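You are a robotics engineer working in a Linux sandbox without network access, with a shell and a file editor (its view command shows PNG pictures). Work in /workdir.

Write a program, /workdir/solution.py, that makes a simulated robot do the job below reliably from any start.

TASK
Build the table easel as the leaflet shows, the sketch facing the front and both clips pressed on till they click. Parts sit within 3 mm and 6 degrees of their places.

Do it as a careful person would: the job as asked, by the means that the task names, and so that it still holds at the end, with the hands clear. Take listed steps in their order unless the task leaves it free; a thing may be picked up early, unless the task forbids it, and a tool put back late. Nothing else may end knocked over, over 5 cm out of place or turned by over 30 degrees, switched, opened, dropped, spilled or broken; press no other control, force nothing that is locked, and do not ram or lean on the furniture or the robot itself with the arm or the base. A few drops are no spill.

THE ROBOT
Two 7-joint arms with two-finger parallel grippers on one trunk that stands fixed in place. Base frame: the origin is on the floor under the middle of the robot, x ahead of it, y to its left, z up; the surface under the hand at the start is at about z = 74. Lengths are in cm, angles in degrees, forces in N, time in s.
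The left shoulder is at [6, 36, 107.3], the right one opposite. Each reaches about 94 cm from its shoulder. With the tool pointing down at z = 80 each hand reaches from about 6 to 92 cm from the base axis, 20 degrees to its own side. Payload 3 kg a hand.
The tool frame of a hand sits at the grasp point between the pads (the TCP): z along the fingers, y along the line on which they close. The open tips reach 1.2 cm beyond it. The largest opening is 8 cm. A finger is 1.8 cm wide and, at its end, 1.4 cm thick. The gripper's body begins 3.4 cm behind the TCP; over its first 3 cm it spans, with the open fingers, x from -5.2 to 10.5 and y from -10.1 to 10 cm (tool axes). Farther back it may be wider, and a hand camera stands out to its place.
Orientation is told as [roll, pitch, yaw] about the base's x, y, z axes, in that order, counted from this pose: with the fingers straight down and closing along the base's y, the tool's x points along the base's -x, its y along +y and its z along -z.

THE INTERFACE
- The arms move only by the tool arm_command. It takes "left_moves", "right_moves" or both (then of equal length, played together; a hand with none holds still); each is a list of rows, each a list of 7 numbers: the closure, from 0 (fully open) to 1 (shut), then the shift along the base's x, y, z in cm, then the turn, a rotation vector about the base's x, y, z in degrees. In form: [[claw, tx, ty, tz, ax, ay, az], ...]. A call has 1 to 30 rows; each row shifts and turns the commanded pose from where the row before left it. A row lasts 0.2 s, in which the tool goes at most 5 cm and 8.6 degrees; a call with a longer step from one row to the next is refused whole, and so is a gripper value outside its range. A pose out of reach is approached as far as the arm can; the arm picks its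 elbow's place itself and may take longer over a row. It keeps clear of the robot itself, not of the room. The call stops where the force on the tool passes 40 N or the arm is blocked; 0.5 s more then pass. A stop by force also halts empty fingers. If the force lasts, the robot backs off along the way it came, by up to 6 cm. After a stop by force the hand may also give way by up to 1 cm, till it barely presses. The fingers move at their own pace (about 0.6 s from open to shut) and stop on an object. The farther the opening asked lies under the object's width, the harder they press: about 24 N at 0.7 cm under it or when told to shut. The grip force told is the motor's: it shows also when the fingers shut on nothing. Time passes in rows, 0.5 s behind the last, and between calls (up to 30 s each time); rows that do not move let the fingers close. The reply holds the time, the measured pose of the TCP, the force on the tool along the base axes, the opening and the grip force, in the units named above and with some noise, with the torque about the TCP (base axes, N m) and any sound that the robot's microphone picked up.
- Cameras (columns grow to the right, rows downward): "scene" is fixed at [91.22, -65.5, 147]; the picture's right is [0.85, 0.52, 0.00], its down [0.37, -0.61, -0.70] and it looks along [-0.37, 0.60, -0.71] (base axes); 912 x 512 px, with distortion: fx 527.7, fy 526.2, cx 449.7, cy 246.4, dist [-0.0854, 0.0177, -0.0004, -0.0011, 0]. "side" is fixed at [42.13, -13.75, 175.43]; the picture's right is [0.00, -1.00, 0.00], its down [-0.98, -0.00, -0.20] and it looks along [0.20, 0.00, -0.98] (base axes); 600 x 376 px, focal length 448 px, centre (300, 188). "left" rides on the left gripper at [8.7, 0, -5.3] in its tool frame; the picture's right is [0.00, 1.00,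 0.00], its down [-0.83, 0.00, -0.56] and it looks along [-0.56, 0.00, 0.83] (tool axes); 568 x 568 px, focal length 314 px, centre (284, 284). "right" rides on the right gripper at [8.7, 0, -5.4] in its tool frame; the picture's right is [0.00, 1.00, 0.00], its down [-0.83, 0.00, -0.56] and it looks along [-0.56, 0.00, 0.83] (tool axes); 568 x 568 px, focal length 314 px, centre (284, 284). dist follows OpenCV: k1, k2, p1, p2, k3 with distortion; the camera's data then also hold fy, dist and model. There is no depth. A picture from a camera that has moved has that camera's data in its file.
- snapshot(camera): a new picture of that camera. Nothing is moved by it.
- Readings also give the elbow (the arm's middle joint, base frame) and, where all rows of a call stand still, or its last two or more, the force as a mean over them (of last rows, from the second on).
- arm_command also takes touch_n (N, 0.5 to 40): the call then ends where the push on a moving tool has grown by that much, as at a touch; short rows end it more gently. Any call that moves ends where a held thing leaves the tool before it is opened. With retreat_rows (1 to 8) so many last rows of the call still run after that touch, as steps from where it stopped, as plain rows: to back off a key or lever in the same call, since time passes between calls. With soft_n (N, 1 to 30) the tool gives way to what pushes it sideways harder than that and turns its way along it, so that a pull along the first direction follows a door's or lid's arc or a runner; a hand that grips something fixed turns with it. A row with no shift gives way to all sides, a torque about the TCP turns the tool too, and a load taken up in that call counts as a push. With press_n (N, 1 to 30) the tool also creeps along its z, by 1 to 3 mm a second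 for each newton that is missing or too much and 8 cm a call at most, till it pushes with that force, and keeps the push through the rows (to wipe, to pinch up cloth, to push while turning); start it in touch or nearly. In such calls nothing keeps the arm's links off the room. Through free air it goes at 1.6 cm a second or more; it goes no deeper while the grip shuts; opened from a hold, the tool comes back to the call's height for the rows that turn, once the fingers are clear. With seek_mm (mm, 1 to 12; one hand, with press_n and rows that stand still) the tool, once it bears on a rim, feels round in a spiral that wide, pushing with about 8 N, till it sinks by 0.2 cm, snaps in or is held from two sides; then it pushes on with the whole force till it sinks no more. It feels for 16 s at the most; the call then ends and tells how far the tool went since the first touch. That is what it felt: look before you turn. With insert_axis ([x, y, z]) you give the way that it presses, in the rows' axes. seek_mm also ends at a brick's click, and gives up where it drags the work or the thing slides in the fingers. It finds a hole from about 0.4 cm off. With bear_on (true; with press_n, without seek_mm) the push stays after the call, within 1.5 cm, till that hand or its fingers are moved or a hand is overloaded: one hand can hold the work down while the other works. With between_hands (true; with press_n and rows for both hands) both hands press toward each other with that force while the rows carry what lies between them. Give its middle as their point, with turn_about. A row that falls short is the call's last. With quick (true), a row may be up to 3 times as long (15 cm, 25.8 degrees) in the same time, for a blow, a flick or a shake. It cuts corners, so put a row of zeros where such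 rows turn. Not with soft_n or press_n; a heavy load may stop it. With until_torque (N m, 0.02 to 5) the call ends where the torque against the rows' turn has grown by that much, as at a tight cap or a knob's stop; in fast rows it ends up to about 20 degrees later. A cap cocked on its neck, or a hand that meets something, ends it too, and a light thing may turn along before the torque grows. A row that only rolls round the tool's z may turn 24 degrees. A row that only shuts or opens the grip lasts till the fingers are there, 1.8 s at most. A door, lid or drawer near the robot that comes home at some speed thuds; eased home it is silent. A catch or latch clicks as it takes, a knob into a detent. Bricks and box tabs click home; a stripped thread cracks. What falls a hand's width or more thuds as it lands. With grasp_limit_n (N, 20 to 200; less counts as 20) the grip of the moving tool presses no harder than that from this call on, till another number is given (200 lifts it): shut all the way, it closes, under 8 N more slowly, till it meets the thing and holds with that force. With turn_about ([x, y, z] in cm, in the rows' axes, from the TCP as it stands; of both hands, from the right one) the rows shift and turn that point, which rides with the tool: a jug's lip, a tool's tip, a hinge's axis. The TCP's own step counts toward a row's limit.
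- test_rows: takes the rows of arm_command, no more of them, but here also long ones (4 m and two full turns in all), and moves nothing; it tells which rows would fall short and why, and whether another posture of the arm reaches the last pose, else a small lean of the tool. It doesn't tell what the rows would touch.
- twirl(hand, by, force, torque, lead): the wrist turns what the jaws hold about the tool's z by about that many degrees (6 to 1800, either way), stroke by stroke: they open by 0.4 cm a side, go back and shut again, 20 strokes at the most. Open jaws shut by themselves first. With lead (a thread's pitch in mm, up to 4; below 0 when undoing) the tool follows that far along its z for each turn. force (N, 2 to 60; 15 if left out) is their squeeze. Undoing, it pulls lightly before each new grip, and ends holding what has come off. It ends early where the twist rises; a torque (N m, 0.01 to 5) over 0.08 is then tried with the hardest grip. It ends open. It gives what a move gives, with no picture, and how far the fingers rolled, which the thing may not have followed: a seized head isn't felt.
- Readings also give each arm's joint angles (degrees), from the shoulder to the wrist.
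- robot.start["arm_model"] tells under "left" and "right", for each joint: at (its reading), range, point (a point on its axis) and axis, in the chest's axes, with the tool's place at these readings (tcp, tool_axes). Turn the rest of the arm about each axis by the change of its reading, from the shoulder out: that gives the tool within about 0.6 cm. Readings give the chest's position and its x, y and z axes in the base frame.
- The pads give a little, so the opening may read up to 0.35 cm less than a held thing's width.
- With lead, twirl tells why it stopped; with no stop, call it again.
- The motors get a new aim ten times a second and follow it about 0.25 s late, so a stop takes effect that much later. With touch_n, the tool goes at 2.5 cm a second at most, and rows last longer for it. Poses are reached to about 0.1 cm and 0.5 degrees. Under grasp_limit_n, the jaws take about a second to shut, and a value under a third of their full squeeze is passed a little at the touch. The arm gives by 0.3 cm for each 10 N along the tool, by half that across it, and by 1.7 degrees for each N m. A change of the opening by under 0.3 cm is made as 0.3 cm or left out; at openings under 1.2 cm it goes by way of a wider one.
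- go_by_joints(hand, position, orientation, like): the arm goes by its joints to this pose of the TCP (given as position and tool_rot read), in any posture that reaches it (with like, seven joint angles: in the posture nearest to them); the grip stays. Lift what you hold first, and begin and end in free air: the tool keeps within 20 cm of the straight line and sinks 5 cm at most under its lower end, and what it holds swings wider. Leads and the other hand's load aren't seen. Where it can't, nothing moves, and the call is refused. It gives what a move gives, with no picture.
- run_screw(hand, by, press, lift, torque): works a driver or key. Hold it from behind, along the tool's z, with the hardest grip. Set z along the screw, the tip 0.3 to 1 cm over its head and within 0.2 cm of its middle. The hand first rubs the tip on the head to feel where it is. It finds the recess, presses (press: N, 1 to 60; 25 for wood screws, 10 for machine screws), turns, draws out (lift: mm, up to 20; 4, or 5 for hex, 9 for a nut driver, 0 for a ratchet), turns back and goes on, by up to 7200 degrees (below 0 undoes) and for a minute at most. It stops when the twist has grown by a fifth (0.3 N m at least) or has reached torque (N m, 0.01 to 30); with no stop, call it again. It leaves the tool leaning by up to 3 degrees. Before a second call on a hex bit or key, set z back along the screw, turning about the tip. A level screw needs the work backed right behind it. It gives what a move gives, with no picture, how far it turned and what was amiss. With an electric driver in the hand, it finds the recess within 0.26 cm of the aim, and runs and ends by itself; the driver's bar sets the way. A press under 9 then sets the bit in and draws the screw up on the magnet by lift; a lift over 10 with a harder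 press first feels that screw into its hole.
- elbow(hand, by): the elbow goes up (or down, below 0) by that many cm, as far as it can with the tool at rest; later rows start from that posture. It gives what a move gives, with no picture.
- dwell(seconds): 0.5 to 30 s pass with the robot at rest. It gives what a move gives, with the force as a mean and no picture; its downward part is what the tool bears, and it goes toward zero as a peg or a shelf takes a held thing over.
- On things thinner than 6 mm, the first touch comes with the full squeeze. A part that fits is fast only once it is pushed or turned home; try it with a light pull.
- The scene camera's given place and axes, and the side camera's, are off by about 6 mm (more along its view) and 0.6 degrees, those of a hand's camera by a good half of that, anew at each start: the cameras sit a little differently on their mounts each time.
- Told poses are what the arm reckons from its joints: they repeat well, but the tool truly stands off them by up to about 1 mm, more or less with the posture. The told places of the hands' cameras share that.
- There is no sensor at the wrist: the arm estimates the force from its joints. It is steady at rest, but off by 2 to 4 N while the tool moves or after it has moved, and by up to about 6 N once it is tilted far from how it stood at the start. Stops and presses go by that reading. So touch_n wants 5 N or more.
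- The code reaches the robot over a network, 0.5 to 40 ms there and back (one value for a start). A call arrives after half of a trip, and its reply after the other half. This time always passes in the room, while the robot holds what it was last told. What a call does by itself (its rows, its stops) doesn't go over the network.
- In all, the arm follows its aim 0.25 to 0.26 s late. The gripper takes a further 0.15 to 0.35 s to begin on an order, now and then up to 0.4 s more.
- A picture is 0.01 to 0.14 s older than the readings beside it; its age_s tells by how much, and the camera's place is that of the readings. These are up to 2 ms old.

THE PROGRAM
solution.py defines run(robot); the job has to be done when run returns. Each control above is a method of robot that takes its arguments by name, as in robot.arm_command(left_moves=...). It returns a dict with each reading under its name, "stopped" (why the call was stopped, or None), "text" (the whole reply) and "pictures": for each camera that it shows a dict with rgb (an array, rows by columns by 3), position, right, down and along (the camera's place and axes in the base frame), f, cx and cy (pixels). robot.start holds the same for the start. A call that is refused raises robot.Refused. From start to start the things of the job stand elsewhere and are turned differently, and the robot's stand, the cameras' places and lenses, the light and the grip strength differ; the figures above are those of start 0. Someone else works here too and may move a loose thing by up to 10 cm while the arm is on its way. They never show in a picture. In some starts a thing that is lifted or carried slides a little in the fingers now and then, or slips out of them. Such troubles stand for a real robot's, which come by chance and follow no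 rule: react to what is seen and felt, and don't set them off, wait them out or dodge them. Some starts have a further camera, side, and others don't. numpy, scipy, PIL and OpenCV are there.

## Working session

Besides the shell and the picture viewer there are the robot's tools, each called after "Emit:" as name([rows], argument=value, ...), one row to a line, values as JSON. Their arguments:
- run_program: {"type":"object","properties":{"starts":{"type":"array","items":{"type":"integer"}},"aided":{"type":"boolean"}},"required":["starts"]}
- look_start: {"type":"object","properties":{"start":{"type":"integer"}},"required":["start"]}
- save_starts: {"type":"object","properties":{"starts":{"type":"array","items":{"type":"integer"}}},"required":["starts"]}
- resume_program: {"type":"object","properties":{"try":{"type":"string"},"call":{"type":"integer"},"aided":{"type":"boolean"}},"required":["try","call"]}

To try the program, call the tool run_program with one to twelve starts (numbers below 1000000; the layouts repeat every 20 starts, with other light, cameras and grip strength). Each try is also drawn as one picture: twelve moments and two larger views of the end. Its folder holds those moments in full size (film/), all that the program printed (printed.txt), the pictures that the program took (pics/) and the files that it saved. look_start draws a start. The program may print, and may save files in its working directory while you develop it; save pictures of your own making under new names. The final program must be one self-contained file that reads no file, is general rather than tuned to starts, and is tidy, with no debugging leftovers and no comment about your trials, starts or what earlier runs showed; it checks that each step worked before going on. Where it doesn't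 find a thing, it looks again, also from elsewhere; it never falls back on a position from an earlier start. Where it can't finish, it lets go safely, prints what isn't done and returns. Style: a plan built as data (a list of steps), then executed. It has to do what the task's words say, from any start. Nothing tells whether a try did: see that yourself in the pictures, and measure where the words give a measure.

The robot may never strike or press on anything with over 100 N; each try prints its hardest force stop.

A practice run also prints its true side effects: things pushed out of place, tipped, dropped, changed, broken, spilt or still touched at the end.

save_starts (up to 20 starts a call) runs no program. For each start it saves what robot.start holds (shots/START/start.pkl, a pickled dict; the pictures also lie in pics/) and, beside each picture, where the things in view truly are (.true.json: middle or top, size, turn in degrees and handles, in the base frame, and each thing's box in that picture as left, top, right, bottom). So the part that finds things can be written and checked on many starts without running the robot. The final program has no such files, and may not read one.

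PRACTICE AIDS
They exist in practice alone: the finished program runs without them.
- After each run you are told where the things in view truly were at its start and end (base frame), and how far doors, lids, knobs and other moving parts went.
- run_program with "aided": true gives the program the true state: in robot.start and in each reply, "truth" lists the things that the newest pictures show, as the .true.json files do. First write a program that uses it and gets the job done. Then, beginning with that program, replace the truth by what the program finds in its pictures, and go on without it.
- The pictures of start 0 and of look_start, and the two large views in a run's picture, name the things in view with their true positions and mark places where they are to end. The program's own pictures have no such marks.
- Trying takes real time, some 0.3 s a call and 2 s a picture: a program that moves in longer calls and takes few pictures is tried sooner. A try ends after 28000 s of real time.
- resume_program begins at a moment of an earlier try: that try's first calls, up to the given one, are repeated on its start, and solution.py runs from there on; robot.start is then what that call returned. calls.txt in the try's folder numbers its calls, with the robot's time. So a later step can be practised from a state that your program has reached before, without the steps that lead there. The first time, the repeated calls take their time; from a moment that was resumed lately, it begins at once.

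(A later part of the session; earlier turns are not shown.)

```bash
cd /workdir && cat tmp/t3.py tmp/pics.py tmp/calls.py dev/tools.py dev/spy.py tmp/brief.sh; ls runs/021_start2 | head -30; cat runs/021_start2/log.txt | cut -c1-200 | sed -n '1,400p' | grep -n "====\|TROUBLE" 
```

```text
import sys; sys.path.insert(0,'/workdir/dev')
from tools import *
import devrun
def state(run,n):
    _,b=devrun.load_state(f'{run}/state_{n}.pkl')
    d=pickle.load(open(run+'/spy.pkl','rb')); H={h.name:h for h in b.hands}; V={}
    for p in d['pics']:
        p=dict(p); p['rgb']=cv2.imdecode(p['rgb'],1); V[p['call']]=(p,H[p['arm']])
    def view(c):
        for n_,name,k,o in d['calls']:
            if n_<c and name!='snapshot': b.hands[0].readings.update(o)
        return View(V[c][0],V[c][1],V[c][0]['gap'])
    return b,view
if __name__=='__main__':
    b,view=state('runs/011_start17',92)
    rail=[t for t in b.all_of(RAIL) if t not in b.seated.values()][0]
    ims=[]
    for c in (103,107,119,123):
        v=view(c); h=v.hand
        g=[g for g in grips(RAIL) if np.allclose(g.tool[:3,3],(0,0,2.6)) and g.tool[2,2]<-.999][0]
        rail.frame=inverse(g.tool); rail.hand=h
        if c<110: ims.append(overlay(v,b.things,1.15))
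        u={rail:in_fingers(.4,4)}
        f=Fit([v],u,b.things).search(24).refine(); print(c,f.twists().round(3),f.support()[rail],np.sqrt(np.diag(np.linalg.inv(f.normal))).round(3))
    grid(ims,2)
import sys; sys.path.insert(0,'/workdir/dev')
from tools import *
d,H,V=load_spy(sys.argv[1]); want=[int(a) for a in sys.argv[2].split(',')]
sc=float(sys.argv[3]) if len(sys.argv)>3 else 0.7
crop=[int(a) for a in sys.argv[4].split(',')] if len(sys.argv)>4 else None
ims=[]
for p,v in zip(d['pics'],V):
    if p['call'] in want:
        im=overlay(v,[],sc,crop=crop).copy(); cv2.putText(im,str(p['call']),(4,16),0,.6,(0,255,255),2); ims.append(im)
grid(ims,min(len(ims),max(1,int(1300/ims[0].shape[1]))))
import sys,pickle
d=pickle.load(open(sys.argv[1]+'/spy.pkl','rb'))
a,b=int(sys.argv[2]),int(sys.argv[3])
for n,name,k,o in d['calls']:
    if a<=n<=b and name!='snapshot':
        kk={x:(len(y) if isinstance(y,list) else y) for x,y in k.items()}
        print(n,name,kk)
        if len(sys.argv)>4: print(o['text']); print([x for x in o])
        else:
            h='left' if 'left_moves' in k else 'right'
            print('   ',o['t'],o[h+'_position'],o[h+'_tool_rot'],'F',o[h+'_wrist_force'],'T',o[h+'_torque'],'gap',o[h+'_finger_gap'],o[h+'_grip_force'],o['stopped'])
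import sys,pickle; sys.path.insert(0,'/workdir/dev')
from easel import *
import easel
class FakeHand:
    def __init__(s,n):
        s.name=n; s.told_mount=pose((8.66,0,-5.37 if n=='left' else -5.41),np.c_[Y,unit(np.array([-.8268,0,-.5625])),unit(np.array([-.5625,0,.8268]))]); s.mount=s.told_mount.copy()
KINDS={'easel base':BASE,'easel side':SIDE,'cross rail':RAIL,'pencil ledge':LEDGE,'drawing board':BOARD,'stump cup':CUP,'board clip':CLIP,'slotted rack':RACK,'board holder':HOLDER}
def truth_things(tr):
    out=[]
    for t in tr:
        if t['name'] in KINDS:
            k=KINDS[t['name']]; R=turn(Z,t['yaw'])@turn(X,t['tilt'])
            out.append(Thing(k,pose(np.array(t['centre'])-R@k.solid.middle,R)))
    return out
def overlay(view,things,scale=1,gain=1.3,crop=None,fit=None):
    im=np.clip(255*(view.rgb/255.)**(1/gain),0,255).astype(np.uint8)[:,:,::-1]
    im=cv2.resize(im,None,fx=scale,fy=scale,interpolation=cv2.INTER_CUBIC)
    f=fit or Fit([view],{t:loose(t,1,1) for t in things},things) if things else None
    for t in things:
        pts,px,n,e=f.samples(view,t,3.5)
        for p in px:
            q=((p+.5)*scale-.5).round().astype(int); im[q[1],q[0]]=(255,255,0)
            if scale>=2: im[q[1]:q[1]+2,q[0]:q[0]+2]=(255,255,0)
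    if crop is not None: im=im[int(crop[1]*scale):int(crop[3]*scale),int(crop[0]*scale):int(crop[2]*scale)]
    return cv2.rotate(im,cv2.ROTATE_180)
def grid(ims,cols,out='/workdir/tmp/a.png'):
    h=max(i.shape[0] for i in ims); w=max(i.shape[1] for i in ims)
    ims=[np.pad(i,((0,h-i.shape[0]),(0,w-i.shape[1]),(0,0))) for i in ims]
    while len(ims)%cols: ims.append(np.zeros_like(ims[0]))
    cv2.imwrite(out,np.vstack([np.hstack(ims[i:i+cols]) for i in range(0,len(ims),cols)]))
def tw(T): t=to_twist(T); return np.r_[t[:3],np.degrees(t[3:])].round(3)
def yaw_of(T): return round(float(np.degrees(np.arctan2(T[1,0],T[0,0]))),2)
np.set_printoptions(suppress=True,linewidth=200)
def load_spy(path):
    d=pickle.load(open(path+'/spy.pkl','rb')); H={n:FakeHand(n) for n in('left','right')}
    for n in H:
        if len(d['start_pics'])>1: H[n].told_mount=inverse(reading_pose(d['start'],n))@camera_pose(d['start_pics'][n]); H[n].mount=H[n].told_mount.copy()
    V=[]
    for p in d['pics']:
        p=dict(p); p['rgb']=cv2.imdecode(p['rgb'],1); v=View(p,H[p['arm']],p['gap']); v.tag=p['tag']; v.truth=p['truth']; V.append(v)
    return d,H,V
def all_truth(s):
    import json,glob
    out={}
    for f in sorted(glob.glob(f'/workdir/shots/{s}/pics/*.true.json')):
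        j=json.load(open(f)); j=j['things'] if isinstance(j,dict) and 'things' in j else j
        for t in j: out[(t['name'],tuple(t['centre']))]=t
    return list(out.values())
"""Development only: wraps the robot, logs calls and keeps pictures."""
import pickle, numpy as np, time, cv2
class Spy:
    def __init__(s,robot,quiet=False):
        s._r=robot; s.start=robot.start; s.Refused=robot.Refused; s.log=[]; s.n=0; s.last=dict(robot.start); s.tag=''; s.quiet=quiet; s.calls=[]
    def __getattr__(s,name):
        f=getattr(s._r,name)
        def g(**k):
            s.n+=1
            o=f(**k)
            if name=='snapshot':
                p=dict(o['pictures'][k['camera']]); p['rgb']=cv2.imencode('.png',np.asarray(p['rgb']))[1]
                a=k['camera']; p.update(arm=a,tag=f'{s.n} {s.tag}',truth=o.get('truth'),gap=s.last.get(a+'_finger_gap'),call=s.n); s.log.append(p)
            else:
                s.last.update(o)
            s.calls.append((s.n,name,k,{a:b for a,b in o.items() if a!='pictures'}))
            return o
        return g
    def save(s):
        pickle.dump(dict(start={k:v for k,v in s.start.items() if k!='pictures'},start_pics={h:{k:v for k,v in s.start['pictures'][h].items() if k!='rgb'} for h in s.start['pictures']},pics=s.log,calls=s.calls),open('spy.pkl','wb'))
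#!/bin/bash
# usage: brief.sh NNN
for d in /workdir/runs/$1_start*; do echo "--- $(basename $d)"; python3 - $d/log.txt <<'P'
import sys,re
out=[];cur=None
for l in open(sys.argv[1]):
    w=l.split()
    if len(w)<3 or not w[0].isdigit():
        if re.match(r'\S*(Error|Trouble|Refused)',l): out.append('EXC '+l.strip()[:150])
        continue
    if w[2]=='====': out.append('| '+w[0]+':'+''.join(x[0] for x in w[3:-1])+w[-1][:5])
    elif w[2]=='down': out.append('d'+l.split('[')[1].split()[2])
    elif w[2]=='pressed': out.append('p'+l.split('[')[1].split()[2])
    elif w[2]=='TROUBLE': out.append('!'+w[0]+'<'+' '.join(w[3:]).replace('stopped in row','row').replace('; the commanded pose is now the measured one','')[:60]+'>')
    elif w[2]=='heard': out.append('~'+l.split('heard',1)[1].split(')')[0][2:40].strip())
    elif w[2]=='real': out.append('END '+w[1]+' real '+w[3])
print(' '.join(out))
P
done
calls.txt
film
film.png
log.txt
pics
printed.txt
solution.py
spy.pkl
state_100.pkl
state_109.pkl
state_136.pkl
state_168.pkl
state_20.pkl
state_200.pkl
state_223.pkl
state_247.pkl
state_281.pkl
state_305.pkl
state_336.pkl
state_46.pkl
state_70.pkl
32:20 23s ==== left side
48:46 78s ==== right side
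64:70 107s ==== low rail
76:89 142s TROUBLE there is no room for the hand at the seat
79:100 158s ==== low rail
83:109 177s ==== low rail
103:136 210s ==== top rail
125:168 250s ==== ledge
150:200 289s ==== board
165:223 319s ==== left clip
181:247 358s ==== right clip
185:254 370s TROUBLE the fingers did not get round the part
192:281 410s ==== left clip
208:305 446s ==== right clip
230:336 493s ==== cup
```

View /workdir/start0/pics/000_scene.png

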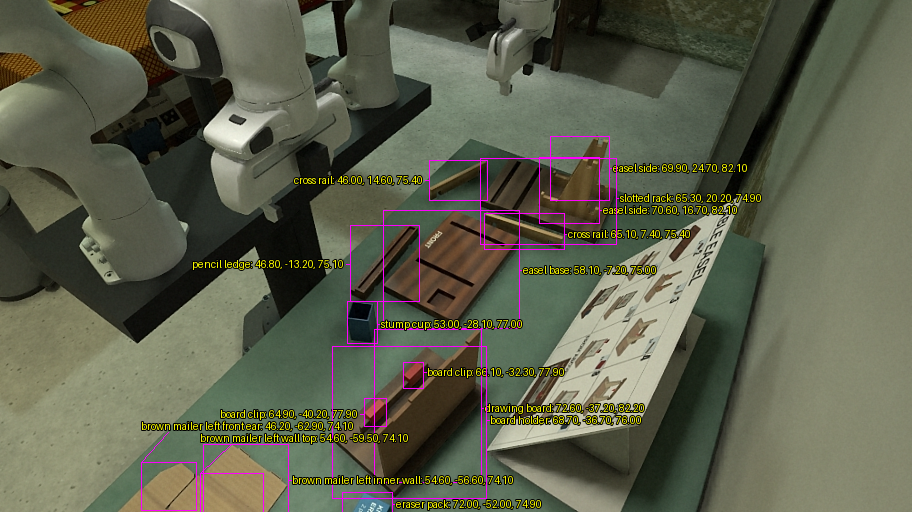

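```bash
cd /workdir && sed -n '150,260p' runs/021_start2/log.txt | cut -c1-220
```

```text
200 289s ==== board
200 289s way board right [2.5 0 14.1] 0.6 23.61 [65.1 7.27 79.47] None
203 296s relocate board 0.77 (0.84 192) [-0.12 -0.01 0.01] [-0.06 0.06 -0.17]
206 300s relocate board 0.83 (0.88 318) [0.08 0.03 0.05] [-0.01 -0.02 0.16]
208 302s gripped 0.57 31.1 [0.2 -0.1 1]
214 309s refit board 0.85 0.83 722 [-0.15 -0.03 0.04] [-0.05 0.12 -0.15]
214 309s measure (base (0.8 244)) (side (0.94 153)) (side (0.88 232)) (rail (0.95 204)) (rail (0.85 312)) (ledge (0.86 290))
216 311s measure (base (0.86 110)) (side (0.92 88)) (side (0.91 169)) (rail (0.99 123)) (rail (0.95 165)) (ledge (0.93 188))
217 312s miss [-0.05 -0.43 1.16 0.64 0.17 0.19] [0.2 -0.4 -0.3]
218 315s down False [-0.1 -0.06 -0.01 0.46 0.36 0.3] [-0.5 -1 4.6]
219 315s refit board 0.75 0.78 251 [-0.01 0.01 0] [-0.18 0.42 -0.02]
219 315s now [-0.07 -0.12 -0.01 0.29 0.24 0.38]
223 319s measure (base (0.77 184)) (side (0.96 106)) (side (0.93 86)) (rail (1 165)) (rail (0.96 159)) (ledge (0.89 203))
223 319s refit board 0.91 0.91 232 [0.05 -0.02 -0.03] [-0.28 0.28 0.13]
223 319s released [0.01 -0.09 -0.06 -0.38 0.24 0.08]
223 319s ==== left clip
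223 319s way left clip left [0 0 2] 1.3 18.59 [69.63 12.67 92.38] None
226 330s relocate clip 0.83 (0.98 63) [0.03 -0.08 -0.01] [-0.97 0 -0.83]
229 333s relocate clip 0.69 (0.79 103) [0.16 -0.08 0] [-0.91 0 -0.69]
231 335s gripped 1.25 31.2 [0 1 0.7]
237 342s refit clip 0.91 0.97 166 [-0.14 -0.04 0.07] [-0.34 0.3 -0.02]
237 342s measure (base (0.67 437)) (side (0.9 134)) (side (0.86 72)) (rail (1 148)) (rail (0.94 203)) (ledge (0.64 208)) (board (0.89 253))
239 344s measure (base (0.66 260)) (side (0.89 63)) (side (0.94 48)) (rail (1 97)) (rail (0.96 81)) (ledge (0.72 160)) (board (0.87 149))
240 345s miss [0.01 0.04 2.34 -0.09 0 -0.03] [-1 1 0.8]
241 350s down True [0.01 -0.03 0.39 0.21 0.12 -0.1] [0.5 0.3 1.8]
242 353s pressed False [-0.03 0 0.21 0.41 0.31 -0.03] [5.7 1.1 20.6]
243 353s refit clip 0.85 0.87 67 [0 0 0] [-0.11 0.42 0.01]
243 353s now [-0.03 0 0.21 0.52 0.32 -0.05]
247 358s measure (base (0.62 230)) (side (0.8 54)) (side (0.97 29)) (rail (0.99 121)) (rail (0.96 139)) (ledge (0.7 79)) (board (0.77 197))
247 358s refit clip 0.72 0.89 54 [-0.23 0.06 -0.01] [-1.77 -0.1 -0.13]
247 358s released [-0.17 0.01 -0.01 -1.65 0.09 -0.6]
247 358s ==== right clip
247 358s way right clip right [0 0 2] 1.3 24 [69.22 1.68 92.32] None
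250 365s relocate clip 0.7 (0.8 71) [-0.07 -0.03 0.01] [-1.78 0 -1.17]
253 369s relocate clip 0.49 (0.66 101) [-0.27 0.06 0.04] [1.07 0 0.4]
254 370s TROUBLE the fingers did not get round the part
281 410s measure (base (0.83 1320)) (side (0.81 48)) (side (0.88 228)) (rail (0.87 206)) (rail (0.74 34)) (ledge (0.87 448)) (board (0.71 1268)) (clip (0.4 144))
281 410s review (base (0.86 1323)) (rack (0.99 1207)) (holder (0.92 1718)) (side (0.83 46)) (side (0.89 224)) (board (0.71 1270)) (clip (0.53 146)) (ledge (0.87 446)) (rail (0.78 32)) (rail (0.86 207)) (cup (0.84 237))
281 410s seeking clip 4 False 0.89
281 410s found clip 0.89 [60.32 -27.02 77.85] [0 0.02 1]
281 410s seeking clip 3 False 0.81
281 410s found clip 0.81 [70.14 13 93.74] [-0.18 -0.27 0.95]
281 410s ==== left clip
281 410s way left clip left [0 0 2] 1.3 20.45 [69.47 12.7 92.39] None
284 422s relocate clip 0.84 (0.94 79) [-0.02 -0.06 0.04] [-2.25 0.93 -0.5]
287 425s relocate clip 0.75 (0.93 89) [0.45 -0.07 -0.18] [-1.1 -1.64 -0.77]
289 427s gripped 1.25 30.8 [-1.5 0.8 0.4]
295 431s refit clip 0.9 0.93 156 [0.08 -0.04 -0.08] [-0.02 0.97 -0.02]
295 431s measure (base (0.61 536)) (side (0.93 156)) (side (0.91 108)) (rail (1 158)) (rail (0.97 239)) (ledge (0.73 282)) (board (0.88 238))
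297 433s measure (base (0.56 279)) (side (0.83 75)) (side (1 48)) (rail (1 144)) (rail (0.96 91)) (ledge (0.79 202)) (board (0.77 205))
298 434s miss [-0.04 -0.05 2.28 0.13 0.08 0.16] [-0.3 0.3 -0.1]
299 438s down True [0.02 -0.06 0.37 0.13 0.08 0.16] [0.5 -0.3 2.9]
300 442s pressed False [-0.04 -0.07 0.19 0.42 0.3 0.18] [6.1 -0.1 18.6]
301 442s refit clip 0.81 0.81 70 [0 0 0] [-0.12 -0.29 0.04]
301 442s now [-0.04 -0.06 0.19 0.54 0.3 0.16]
305 446s measure (base (0.6 260)) (side (0.89 61)) (side (0.86 35)) (rail (1 129)) (rail (0.95 134)) (ledge (0.66 113)) (board (0.91 200))
305 446s refit clip 0.87 0.87 55 [-0.32 -0.02 0.07] [-0.97 0.85 -1.4]
305 446s released [-0.11 0.05 -0.1 -0.48 -0.04 0.01]
305 446s ==== right clip
305 446s way right clip right [0 0 2] 1.3 24.9 [69.11 1.65 92.27] None
308 455s relocate clip 0.81 (0.95 66) [-0.06 0.07 -0.04] [0.38 -0.02 -0.74]
311 458s relocate clip 0.64 (0.86 101) [-0.23 -0.07 0.04] [-1.36 -0.04 -0.21]
313 460s gripped 1.25 30.5 [0.4 -1.3 1.1]
320 472s refit clip 0.83 0.81 208 [0.09 0 -0.06] [0.72 0.64 -0.35]
320 472s measure (base (0.91 329)) (side (0.95 156)) (side (0.96 164)) (rail (0.99 177)) (rail (0.93 208)) (ledge (0.91 315)) (board (0.9 425)) (clip (0.65 23))
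322 474s measure (base (0.91 155)) (side (0.97 91)) (side (0.96 100)) (rail (0.99 160)) (rail (0.92 126)) (ledge (0.91 215)) (board (0.93 251)) (clip (0 0))
323 474s miss [-0.03 -0.08 2.31 -0.05 0.34 0.26] [-0.7 0 1.3]
324 479s down True [0.03 -0.09 0.5 -0.17 0.09 0.09] [-0.9 -0.4 3.2]
325 483s pressed False [0.14 -0.04 0.3 0.39 -0.14 -0.04] [1.3 -0.7 20.2]
326 483s refit clip 0.64 0.67 85 [0 0.01 0] [0.14 3.15 -0.05]
326 483s now [0.14 -0.05 0.3 0.45 -0.13 -0.04]
328 484s measure (base (0.88 138)) (side (0.89 45)) (side (0.89 144)) (rail (1 72)) (rail (0.89 89)) (ledge (0.9 209)) (board (0.89 143)) (clip (0.78 23))
329 485s miss [-0.03 -0.05 0.27 0.49 0.07 -0.19] [1.8 -1.5 18.1]
330 486s down False [-0.02 -0.03 -0.01 0.38 -0.03 -0.2] [1.7 -1.6 23.2]
331 489s pressed False [-0.01 -0.04 -0.06 0.82 0.47 -0.23] [6 -0.8 31.5]
332 489s refit clip 0.6 0.74 83 [0 -0.01 0] [-0.06 2.57 0.09]
332 489s now [0.06 -0.03 -0.06 0.73 -2.1 -0.28]
336 493s measure (base (0.86 162)) (side (0.9 59)) (side (0.92 89)) (rail (0.99 98)) (rail (0.95 123)) (ledge (0.92 143)) (board (0.93 192)) (clip (0.81 42))
336 493s refit clip 0.68 0.72 69 [0.34 0.06 0.16] [0.5 -0.81 -0.38]
336 493s released [0.09 0.05 -0.09 -0.19 0.13 -0.17]
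336 493s ==== cup
336 493s way cup right [1.1 0 4.6] 3.6 22.29 [70.77 -4.48 74.84] None
338 498s relocate cup 0.91 (0.96 102) [-0.07 0.06 -0.07] [0 0 -0.94]
341 502s relocate cup 0.96 (0.99 167) [0 -0.01 0.09] [0 -0.05 -1.08]
343 504s gripped 3.57 31.2 [1.4 -1.7 -0.1]
349 512s refit cup 1 0.99 460 [0.06 -0.02 -0.04] [-0.09 0.52 -0.33]
349 512s measure (base (0.72 559)) (side (0 0)) (side (0.74 58)) (rail (0.96 28)) (rail (0.95 19)) (ledge (0.91 200)) (board (0.72 107)) (clip (0 0)) (clip (0.65 31))
351 514s measure (base (0.52 224)) (side (0 0)) (side (1 13)) (rail (0 0)) (rail (0 0)) (ledge (0.84 55)) (board (0.5 18)) (clip (0 0)) (clip (0 0))
352 515s miss [0.02 0.03 1.54 0.11 0.14 0.21] [0.6 -0.8 2.7]
353 519s down False [-0.05 0.01 0.07 0.01 0.14 0.15] [-2.3 -0.9 8]
354 519s refit cup 0.99 0.99 185 [0 0.01 0] [0.09 0.11 -0.03]
354 519s now [-0.05 0.01 0.07 0.13 0.11 0.14]
358 523s measure (base (0.63 243)) (side (0.67 9)) (side (0.87 98)) (rail (0.83 30)) (rail (1 6)) (ledge (0.89 65)) (board (0.5 28)) (clip (0 0)) (clip (0 0))
358 523s refit cup 0.91 0.92 78 [-0.03 0.1 -0.04] [0.39 -0.19 0.3]
358 523s released [-0.03 0.05 0 0.04 0 0.08]
359 527s real 805.17
```

```bash
cd /workdir && python3 tmp/calls.py runs/021_start2 223 246
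```

```text
224 arm_command {'right_moves': 21}
    323.9 [38.03, -42.99, 112.01] [-0.1, -0.1, 0.0] F [0.6, -2.2, -0.5] T [0.43, 0.05, 0.07] gap 1.6 0.1 None
225 arm_command {'left_moves': 26}
    329.7 [60.21, -19.07, 84.53] [1.1, 0.3, -89.1] F [-0.8, 1.4, 0.7] T [-0.12, -0.12, -0.11] gap 2.89 0.1 None
227 arm_command {'left_moves': 2}
    330.7 [60.23, -19.14, 82.08] [0.1, 0.0, -90.1] F [-0.6, 0.1, 0.5] T [0.17, -0.06, -0.21] gap 2.89 0.1 None
228 arm_command {'left_moves': 9, 'touch_n': 8}
    333.0 [60.23, -19.09, 78.45] [0.0, 0.0, -90.1] F [-0.5, 0.8, 2.5] T [-0.09, -0.17, -0.09] gap 2.89 0.1 None
230 arm_command {'left_moves': 2}
    334.0 [60.16, -19.29, 78.54] [-0.8, 0.3, -90.9] F [-0.4, 0.9, 0.4] T [-0.02, -0.22, -0.14] gap 2.89 0.1 None
231 arm_command {'left_moves': 1}
    334.9 [60.17, -19.28, 78.55] [-0.8, 0.3, -90.9] F [0.0, 1.0, 0.7] T [-0.04, -0.23, -0.12] gap 1.25 31.2 None
232 arm_command {'left_moves': 4}
    336.2 [60.21, -19.3, 80.47] [-0.8, 0.3, -90.9] F [0.0, 0.5, -0.7] T [-0.06, -0.08, -0.13] gap 1.25 30.8 None
233 arm_command {'left_moves': 1}
    337.0 [60.1, -19.28, 81.82] [-0.8, 0.3, -90.9] F [-1.6, 0.4, 0.0] T [-0.11, -0.24, -0.05] gap 1.25 31.1 None
234 arm_command {'left_moves': 18}
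    341.1 [73.33, 12.58, 101.19] [-18.6, 0.3, -92.3] F [-0.8, 0.4, -1.0] T [-0.03, -0.1, 0.01] gap 1.25 31.0 None
236 arm_command {'left_moves': 3}
    342.3 [71.46, 12.64, 97.95] [-18.6, 0.3, -92.3] F [0.3, -0.1, 2.0] T [0.11, -0.19, -0.03] gap 1.25 30.7 None
238 arm_command {'left_moves': 3}
    343.8 [71.0, 12.7, 96.47] [-19.2, -0.2, -92.0] F [-1.2, 0.8, 0.8] T [0.05, -0.13, 0.07] gap 1.25 31.2 None
240 arm_command {'left_moves': 1, 'touch_n': 15}
    344.6 [71.0, 12.69, 96.48] [-19.2, -0.2, -92.0] F [-1.0, 1.0, 0.8] T [0.04, -0.12, 0.07] gap 1.25 31.2 None
241 arm_command {'left_moves': 23, 'touch_n': 7}
    349.6 [70.3, 12.71, 94.66] [-18.9, -0.1, -92.1] F [0.5, 0.3, 1.8] T [0.03, -0.04, 0.08] gap 1.25 30.7 stopped in row 22 (left hand): the force on the tool changed by as much as was asked; the commanded pose now lies on the row's line, as far along as the tool got
242 arm_command {'left_moves': 14, 'touch_n': 30}
    352.9 [70.26, 12.75, 94.48] [-18.7, 0.1, -92.1] F [5.7, 1.1, 20.6] T [0.33, 0.06, -0.11] gap 1.25 30.4 None
244 arm_command {'left_moves': 1}
    355.0 [70.27, 12.75, 94.53] [-18.7, 0.1, -92.1] F [0.5, -0.3, 0.6] T [0.03, -0.05, -0.1] gap 2.24 0.0 None
245 arm_command {'left_moves': 4}
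    356.3 [70.75, 12.67, 95.66] [-19.4, -0.4, -91.6] F [-1.1, -0.5, 0.3] T [0.17, -0.09, -0.02] gap 2.24 0.0 None
246 arm_command {'left_moves': 3}
    357.6 [72.1, 12.63, 100.26] [-18.6, 0.2, -92.1] F [0.0, 1.3, 0.7] T [0.0, -0.16, 0.01] gap 2.24 0.1 None
```

```bash
cd /workdir && tmp/brief.sh 021; ls runs | tr '\n' ' '
```

```text
--- 021_start0
| 20:lside d0.02 | 46:rside d0.03 | 70:lrail d-0.02 | 92:trail d1.39 d0.04 | 119:ledge !126<the fingers did not get round the part> | 153:ledge !160<the fingers did not get round the part> | 187:ledge !194<the fingers did not get round the part> | 221:ledge !228<the fingers did not get round the part> | 255:ledge !262<the fingers did not get round the part> | 289:ledge !296<the fingers did not get round the part> | 323:ledge !330<the fingers did not get round the part> END 658s real 819.81
--- 021_start13
| 20:lside d0.08 | 46:rside d0.04 | 71:lrail d1.31 d1.29 d1.29 d1.3 d0.9 d1.31 d1.32 d1.29 d1.27 !143<there is no room for the hand at the seat> | 154:lrail | 163:lrail d0.89 !182<there is no room for the hand at the seat> | 193:lrail | 202:lrail d0.93 !221<there is no room for the hand at the seat> | 232:lrail | 241:lrail d0.97 !260<there is no room for the hand at the seat> END 425s real 705.04
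--- 021_start17
| 20:lside d0.08 | 46:rside ~stops so far: 1, the hardest at 40 N !60<row 4 (left hand): the force on the tool passed its limit at> ~stops so far: 1, the hardest at 40 N ~stops so far: 1, the hardest at 40 N ~stops so far: 1, the hardest at 40 N EXC easel.Trouble: stopped in row 4 (left hand): the force on the tool passed its limit at 40 N (the readings are from after the stop); the commanded pose EXC easel.Trouble: stopped in row 4 (left hand): the held thing left the tool; the commanded pose is now the measured one END 97s real 154.82
--- 021_start2
| 20:lside d0.06 | 46:rside d0.05 | 70:lrail d1.1 !89<there is no room for the hand at the seat> | 100:lrail | 109:lrail d1.28 d-0.05 | 136:trail d0.92 d-0.02 | 168:ledge d0.54 d0.67 d0.09 | 200:board d-0.01 | 223:lclip d0.39 p0.21 | 247:rclip !254<the fingers did not get round the part> | 281:lclip d0.37 p0.19 | 305:rclip d0.5 p0.3 d-0.01 p-0.06 | 336:cup d0.07 END 527s real 805.17
--- 021_start5
| 20:lside d-0.06 | 45:rside d0.06 | 69:lrail d1.44 d1.4 d1.41 d1.41 d1.4 d1.08 d1.36 d1.38 d1.42 d1.46 d1.45 d1.38 d1.49 d0.04 | 182:trail d1.51 d1.53 d1.49 d1.5 d1.52 d1.56 d1.36 d1.51 d1.53 d1.61 d1.54 d1.53 d1.49 d1.51 d1.7 !296<the part does not go in> | 307:trail d1.52 d1.35 d1.33 d1.39 d-0.03 | 347:ledge !354<the fingers did not get round the part> | 379:ledge !386<the fingers did not get round the part> | 411:ledge !418<the fingers did not get round the part> | 443:ledge !450<the fingers did not get round the part> | 475:ledge !482<the fingers did not get round the part> | 507:ledge d0.56 d0.42 d-0.07 !540<the part is not in its seat> | 565:board d-0.13 | 588:lclip !594<the fingers did not get round the part> | 621:lclip !628<the fingers did not get round the part> | 655:lclip d0.36 p0.24 | 680:rclip d0.36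 p0.27 d0.3 p0.24 | 710:cup d0.01 END 1063s real 1406.62
--- 021_start8
| 20:lside d1.08 d0.03 | 51:rside d0.98 d1.12 d-0.01 | 85:lrail d1.46 d1.4 d0.01 | 117:trail d-0.04 | 139:ledge d0.58 d-0.24 !163<there is no room for the hand at the seat> | 174:ledge | 188:ledge d-0.03 !201<the part is not in its seat> | 226:board !229<the part is not where it was> | 254:board !261<the fingers did not get round the part> | 286:board d-0.07 !309<the part is not in its seat> | 347:ledge !347<no grip leads from where the ledge is to its seat> | 365:ledge !365<no grip leads from where the ledge is to its seat> | 385:ledge !385<no grip leads from where the ledge is to its seat> | 405:ledge !405<no grip leads from where the ledge is to its seat> END 694s real 906.49
002_start1 003_start1 004_start3 005_start1 006_start1 007_start0 007_start1 007_start2 007_start3 007_start4 007_start5 007_start6 007_start7 007_start8 007_start9 008_start10 008_start11 008_start12 008_start2 008_start6 008_start9 009_start17 010_start17 011_start17 012_start17 013_start17 014_start17 015_start17 016_start17 017_start17 018_start17 019_start1 019_start17 019_start2 020_start1 021_start0 021_start13 021_start17 021_start2 021_start5 021_start8 
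```

```bash
cd /workdir && cat runs/021_start2/calls.txt | sed -n '1,5p;240,246p' | cut -c1-250; ls runs/021_start2/pics | wc -l; du -sh runs; df -h /workdir | tail -1; cat shots/2/pics/000_scene.true.json | head -c 1500
```

```text
1 0.1 s snapshot
2 0.1 s snapshot
3 1.2 s arm_command
4 2.5 s arm_command
5 3.8 s arm_command
240 344.6 s arm_command
241 349.6 s arm_command
242 352.9 s arm_command
243 352.9 s snapshot
244 355.0 s arm_command
245 356.3 s arm_command
246 357.6 s arm_command
244
1.4G	runs
/dev/vda        252G  3.1G   79G   4% /
{"time_s": 0.0, "things": [{"name": "easel base", "centre": [67.9, 4.7, 75.0], "size": [24.0, 15.0, 2.0], "yaw": -92.0, "tilt": 0, "foot_top_z": [74.0, 76.0], "box": [324, 252, 491, 372]}, {"name": "easel side", "centre": [60.1, 34.2, 82.1], "size": [0.9, 12.0, 15.0], "yaw": -94.0, "tilt": 0, "foot_top_z": [74.6, 89.6], "box": [260, 352, 331, 476]}, {"name": "easel side", "centre": [59.6, 26.2, 82.1], "size": [0.9, 12.0, 15.0], "yaw": -94.0, "tilt": 0, "foot_top_z": [74.6, 89.6], "box": [315, 318, 380, 436]}, {"name": "cross rail", "centre": [43.4, 9.0, 75.4], "size": [16.0, 0.9, 2.8], "yaw": -47.0, "tilt": 0, "foot_top_z": [74.0, 76.8], "box": [508, 345, 534, 447]}, {"name": "cross rail", "centre": [54.1, 2.9, 75.4], "size": [16.0, 0.9, 2.8], "yaw": -94.0, "tilt": 0, "foot_top_z": [74.0, 76.8], "box": [447, 304, 519, 371]}, {"name": "pencil ledge", "centre": [45.7, -24.9, 75.1], "size": [19.0, 2.9, 2.3], "yaw": -33.0, "tilt": 0, "foot_top_z": [74.0, 76.3], "box": [581, 237, 653, 313]}, {"name": "drawing board", "centre": [67.4, -23.0, 82.2], "size": [19.0, 0.6, 15.5], "yaw": -89.0, "tilt": 0, "foot_top_z": [74.5, 90.0], "box": [478, 147, 543, 254]}, {"name": "stump cup", "centre": [86.6, -20.9, 77.0], "size": [3.6, 3.6, 6.0], "yaw":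 -7.0, "tilt": 0, "foot_top_z": [74.0, 80.0], "box": [415, 179, 439, 216]}, {"name": "board clip", "centre": [60.2, -19.1, 77.9], "size": [3.0, 1.3, 2.6], "yaw": -89.0, "tilt": 0, "foot_top_z": [76.6, 79.2], "box": [523, 235, 537, 255]}, {"name": 
```

```bash
cd /workdir && grep -n "miss\|down\|now\|====\|way\|gripped\|aside\|released" runs/021_start5/log.txt | sed -n '1,90p' | cut -d: -f2- | cut -c1-150
```

```text
20 23s ==== left side
20 23s way left side left [0 0.7 12.3] 0.9 0.11 [43.65 15.79 74.8] None
28 57s gripped 0.85 44.3 [0.4 -1.2 -0.6]
37 64s miss [-0.08 0.07 1.55 0.16 0.23 -0.13] [-2 -0.7 -2.2]
38 68s down False [0.01 0.02 -0.06 -0.04 0.23 -0.13] [-0.4 -1.5 2]
39 68s now [0.02 0.02 -0.06 -0.04 0.18 -0.05]
40 70s aside [-0.8 -0.1 -0.6]
45 75s released [0.01 0.03 -0.03 -0.01 0.14 0.1]
45 75s ==== right side
45 75s way right side left [0 0.7 12.3] 0.9 0.11 [43.61 3.71 74.91] None
52 87s gripped 0.85 43.5 [-0.5 -0.9 0.9]
61 97s miss [0.06 -0.06 1.52 -0.13 -0.17 -0.03] [-0.6 -0.9 0.9]
62 100s down True [0.05 -0.01 0.06 -0.13 -0.17 -0.03] [-0.5 1.1 0]
63 100s now [0.03 -0.02 0.06 -0.14 -0.07 0]
64 102s aside [0 2.3 -1.5]
69 107s released [0.02 -0.03 0.04 0.07 -0.04 -0.02]
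69 107s ==== low rail
69 107s way low rail right [-0.6 0 1.8] 0.9 0.16 [48.4 9.73 76.69] None
79 131s gripped 0.85 44.1 [-0.9 0.4 0.9]
88 141s miss [-0.05 -0.01 3.25 -0.05 -0.12 -0.08] [-0.3 -0.3 0]
89 146s down True [-0.07 0.01 1.44 0.05 0.38 -0.08] [0.9 -0.2 1.5]
90 146s now [-0.08 0.01 1.44 0.17 0.39 0]
93 148s miss [0.04 -0.06 1.71 0.1 -0.21 0.07] [0.6 0.2 -0.3]
94 150s down True [-0.07 -0.07 1.4 -0.1 0.29 0.17] [-0.6 0.2 1.5]
95 150s now [-0.07 -0.07 1.4 -0.14 0.36 0.17]
98 151s miss [0.06 -0.03 1.51 0.32 -0.41 0.19] [-2 0.5 -0.1]
99 153s down True [0.02 0.03 1.41 0.42 -0.01 0.29] [-2.4 1 1]
100 153s now [0.02 0.02 1.41 0.42 0.08 0.3]
109 166s miss [0.18 -0.03 3.11 -0.26 0.02 -0.23] [0.3 1.1 0.9]
110 170s down True [0.08 -0.02 1.41 -0.15 0.32 0.18] [0.4 0.4 0.8]
111 170s now [0.08 -0.03 1.41 -0.2 0.65 0.27]
114 172s miss [-0.06 -0.01 1.57 0.02 0.01 0.1] [-1.7 -0.9 -0.1]
115 174s down True [-0.12 0 1.4 0.22 0.41 0.1] [-1 0 2]
116 174s now [-0.11 0.01 1.4 0.19 0.39 0.08]
119 176s miss [0.1 -0.05 1.54 -0.27 -0.11 -0.02] [-0.4 0.9 0]
120 178s down True [0.09 -0.02 1.08 0.13 0.39 0.08] [0.2 -0.1 0.1]
121 178s now [0.03 -0.02 1.11 0.2 2.36 0.08]
129 190s miss [-0.05 -0.05 3.2 0.11 -0.07 0.06] [-0.2 1.3 1]
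130 195s down True [-0.05 -0.06 1.36 -0.19 -0.37 -0.36] [-0.1 0.5 2.5]
131 195s now [-0.05 -0.06 1.36 -0.14 -0.34 -0.28]
134 197s miss [0.14 -0.01 1.49 0.08 0.4 0.2] [-2.3 -0.2 1.5]
135 198s down True [0.07 0 1.38 0.08 0.4 0.1] [-0.7 0.3 1.7]
136 198s now [0.07 0.01 1.38 0.12 0.41 0.08]
139 200s miss [-0.09 0.12 1.63 -0.1 0.08 0.06] [-2.2 0.4 1.7]
140 202s down True [-0.07 0 1.42 -0.2 0.08 0.05] [-3 1.2 2.2]
141 202s now [-0.07 0 1.42 -0.26 0.11 0.04]
144 204s miss [-0.02 -0.06 1.7 -0.04 0.03 0.35] [-2.3 0.9 0.9]
145 206s down True [-0.06 -0.07 1.46 0.26 0.23 0.16] [-1.3 0.1 2]
146 206s now [-0.06 -0.07 1.46 0.28 0.28 0.17]
155 219s miss [0.17 0.02 3.26 0.09 -0.18 0.13] [-0.1 -0.2 0.7]
156 223s down True [0.09 -0.05 1.45 -0.01 -0.08 0.13] [-1.6 0.2 2]
157 223s now [0.09 -0.05 1.46 0.03 0.26 0.23]
160 225s miss [-0.15 -0.04 1.65 0.18 0.52 0.16] [-2.1 0 0.3]
161 227s down True [-0.19 -0.05 1.38 0.28 0.12 0.17] [-0.8 -0.4 0.8]
162 227s now [-0.19 -0.05 1.38 0.29 0.06 0.16]
165 229s miss [0 0.1 1.59 -0.2 0.63 -0.02] [-1.7 0 -0.2]
166 230s down True [-0.09 0.15 1.49 -0.2 0.33 -0.53] [-0.7 0.8 -0.6]
167 230s now [-0.09 0.16 1.49 -0.23 0.28 -0.66]
176 244s miss [0.05 0.06 3.25 0.2 0.21 0.28] [0.7 -0.7 0]
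177 250s down True [-0.01 0 0.04 0.2 0.11 0.18] [-0.6 -1.1 1.6]
178 250s now [-0.01 0 0.04 0.38 0.16 0.23]
182 254s released [0.03 0.01 -0.01 -0.12 0.22 0.04]
182 254s ==== top rail
182 254s way top rail left [-0.6 0 2.6] 0.9 14.78 [45.93 9.8 87.05] None
190 272s gripped 0.83 43.7 [-2.9 -1.8 0.4]
199 280s miss [-0.03 0.05 3.25 0.34 -0.06 0.3] [-1.1 -0.9 -1.4]
200 284s down True [0.04 0 1.51 0.34 -0.37 0.1] [-1.7 -0.5 -0.4]
201 284s now [0.04 0 1.51 0.35 -0.35 -0.01]
204 286s miss [-0.04 -0.06 1.73 0.24 0.22 -0.12] [-1.6 -0.6 -0.6]
205 288s down True [0.04 -0.06 1.53 -0.14 0.12 -0.21] [-2.6 -0.8 1.1]
206 288s now [0.04 -0.06 1.53 -0.13 0.12 -0.3]
209 290s miss [-0.11 0.03 1.72 -0.14 0.19 -0.4] [-1.8 -1.5 -0.8]
210 292s down True [-0.01 0.05 1.49 -0.05 -0.31 -0.43] [-1.3 -1 -0.5]
211 292s now [-0.01 0.06 1.49 -0.04 -0.3 -0.37]
220 299s miss [0.04 0.03 3.23 0.12 0.45 0.26] [-0.5 -1.1 -0.1]
221 303s down True [0.14 0.02 1.5 0.22 -0.45 0.03] [-1 0 -0.3]
222 303s now [0.14 0.02 1.5 0.23 -0.46 0.01]
225 305s miss [-0.19 -0.06 1.72 -0.23 0.48 -0.06] [0.3 -0.1 -0.5]
226 307s down True [-0.05 -0.02 1.52 -0.13 -0.32 -0.18] [-0.2 -0.3 -0.2]
227 307s now [-0.05 -0.02 1.52 -0.12 -0.33 -0.21]
230 309s miss [-0.01 -0.03 1.7 0.08 0.36 -0.26] [0.3 -1 -0.8]
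231 311s down True [0.05 -0.03 1.56 0.08 0.26 -0.16] [-0.6 -2.3 -0.3]
232 311s now [0.05 -0.03 1.55 0.09 0.26 -0.17]
235 312s miss [-0.12 -0.12 1.73 0.12 0.38 0.27] [-0.3 -1.7 -1.2]
236 314s down True [-0.11 -0.09 1.36 0.11 0.68 0.37] [-1.1 -1.6 0.5]
237 314s now [-0.11 -0.09 1.36 0.11 0.7 0.42]
246 322s miss [0.01 -0.05 3.16 -0.1 -0.29 -0.03] [-0.5 -1.5 -1.9]
247 326s down True [0.06 -0.01 1.51 -0.1 -0.69 0.07] [-2 -1.4 0.3]
248 326s now [0.07 -0.01 1.5 -0.09 -0.71 0.06]
251 328s miss [0.01 -0.01 1.73 -0.06 0.57 -0.11] [-1.5 -1.8 -0.4]
```

```bash
cd /workdir && python3 tmp/pics.py runs/021_start5 83,90,200,201 1.1
```

```text
(no output)
```

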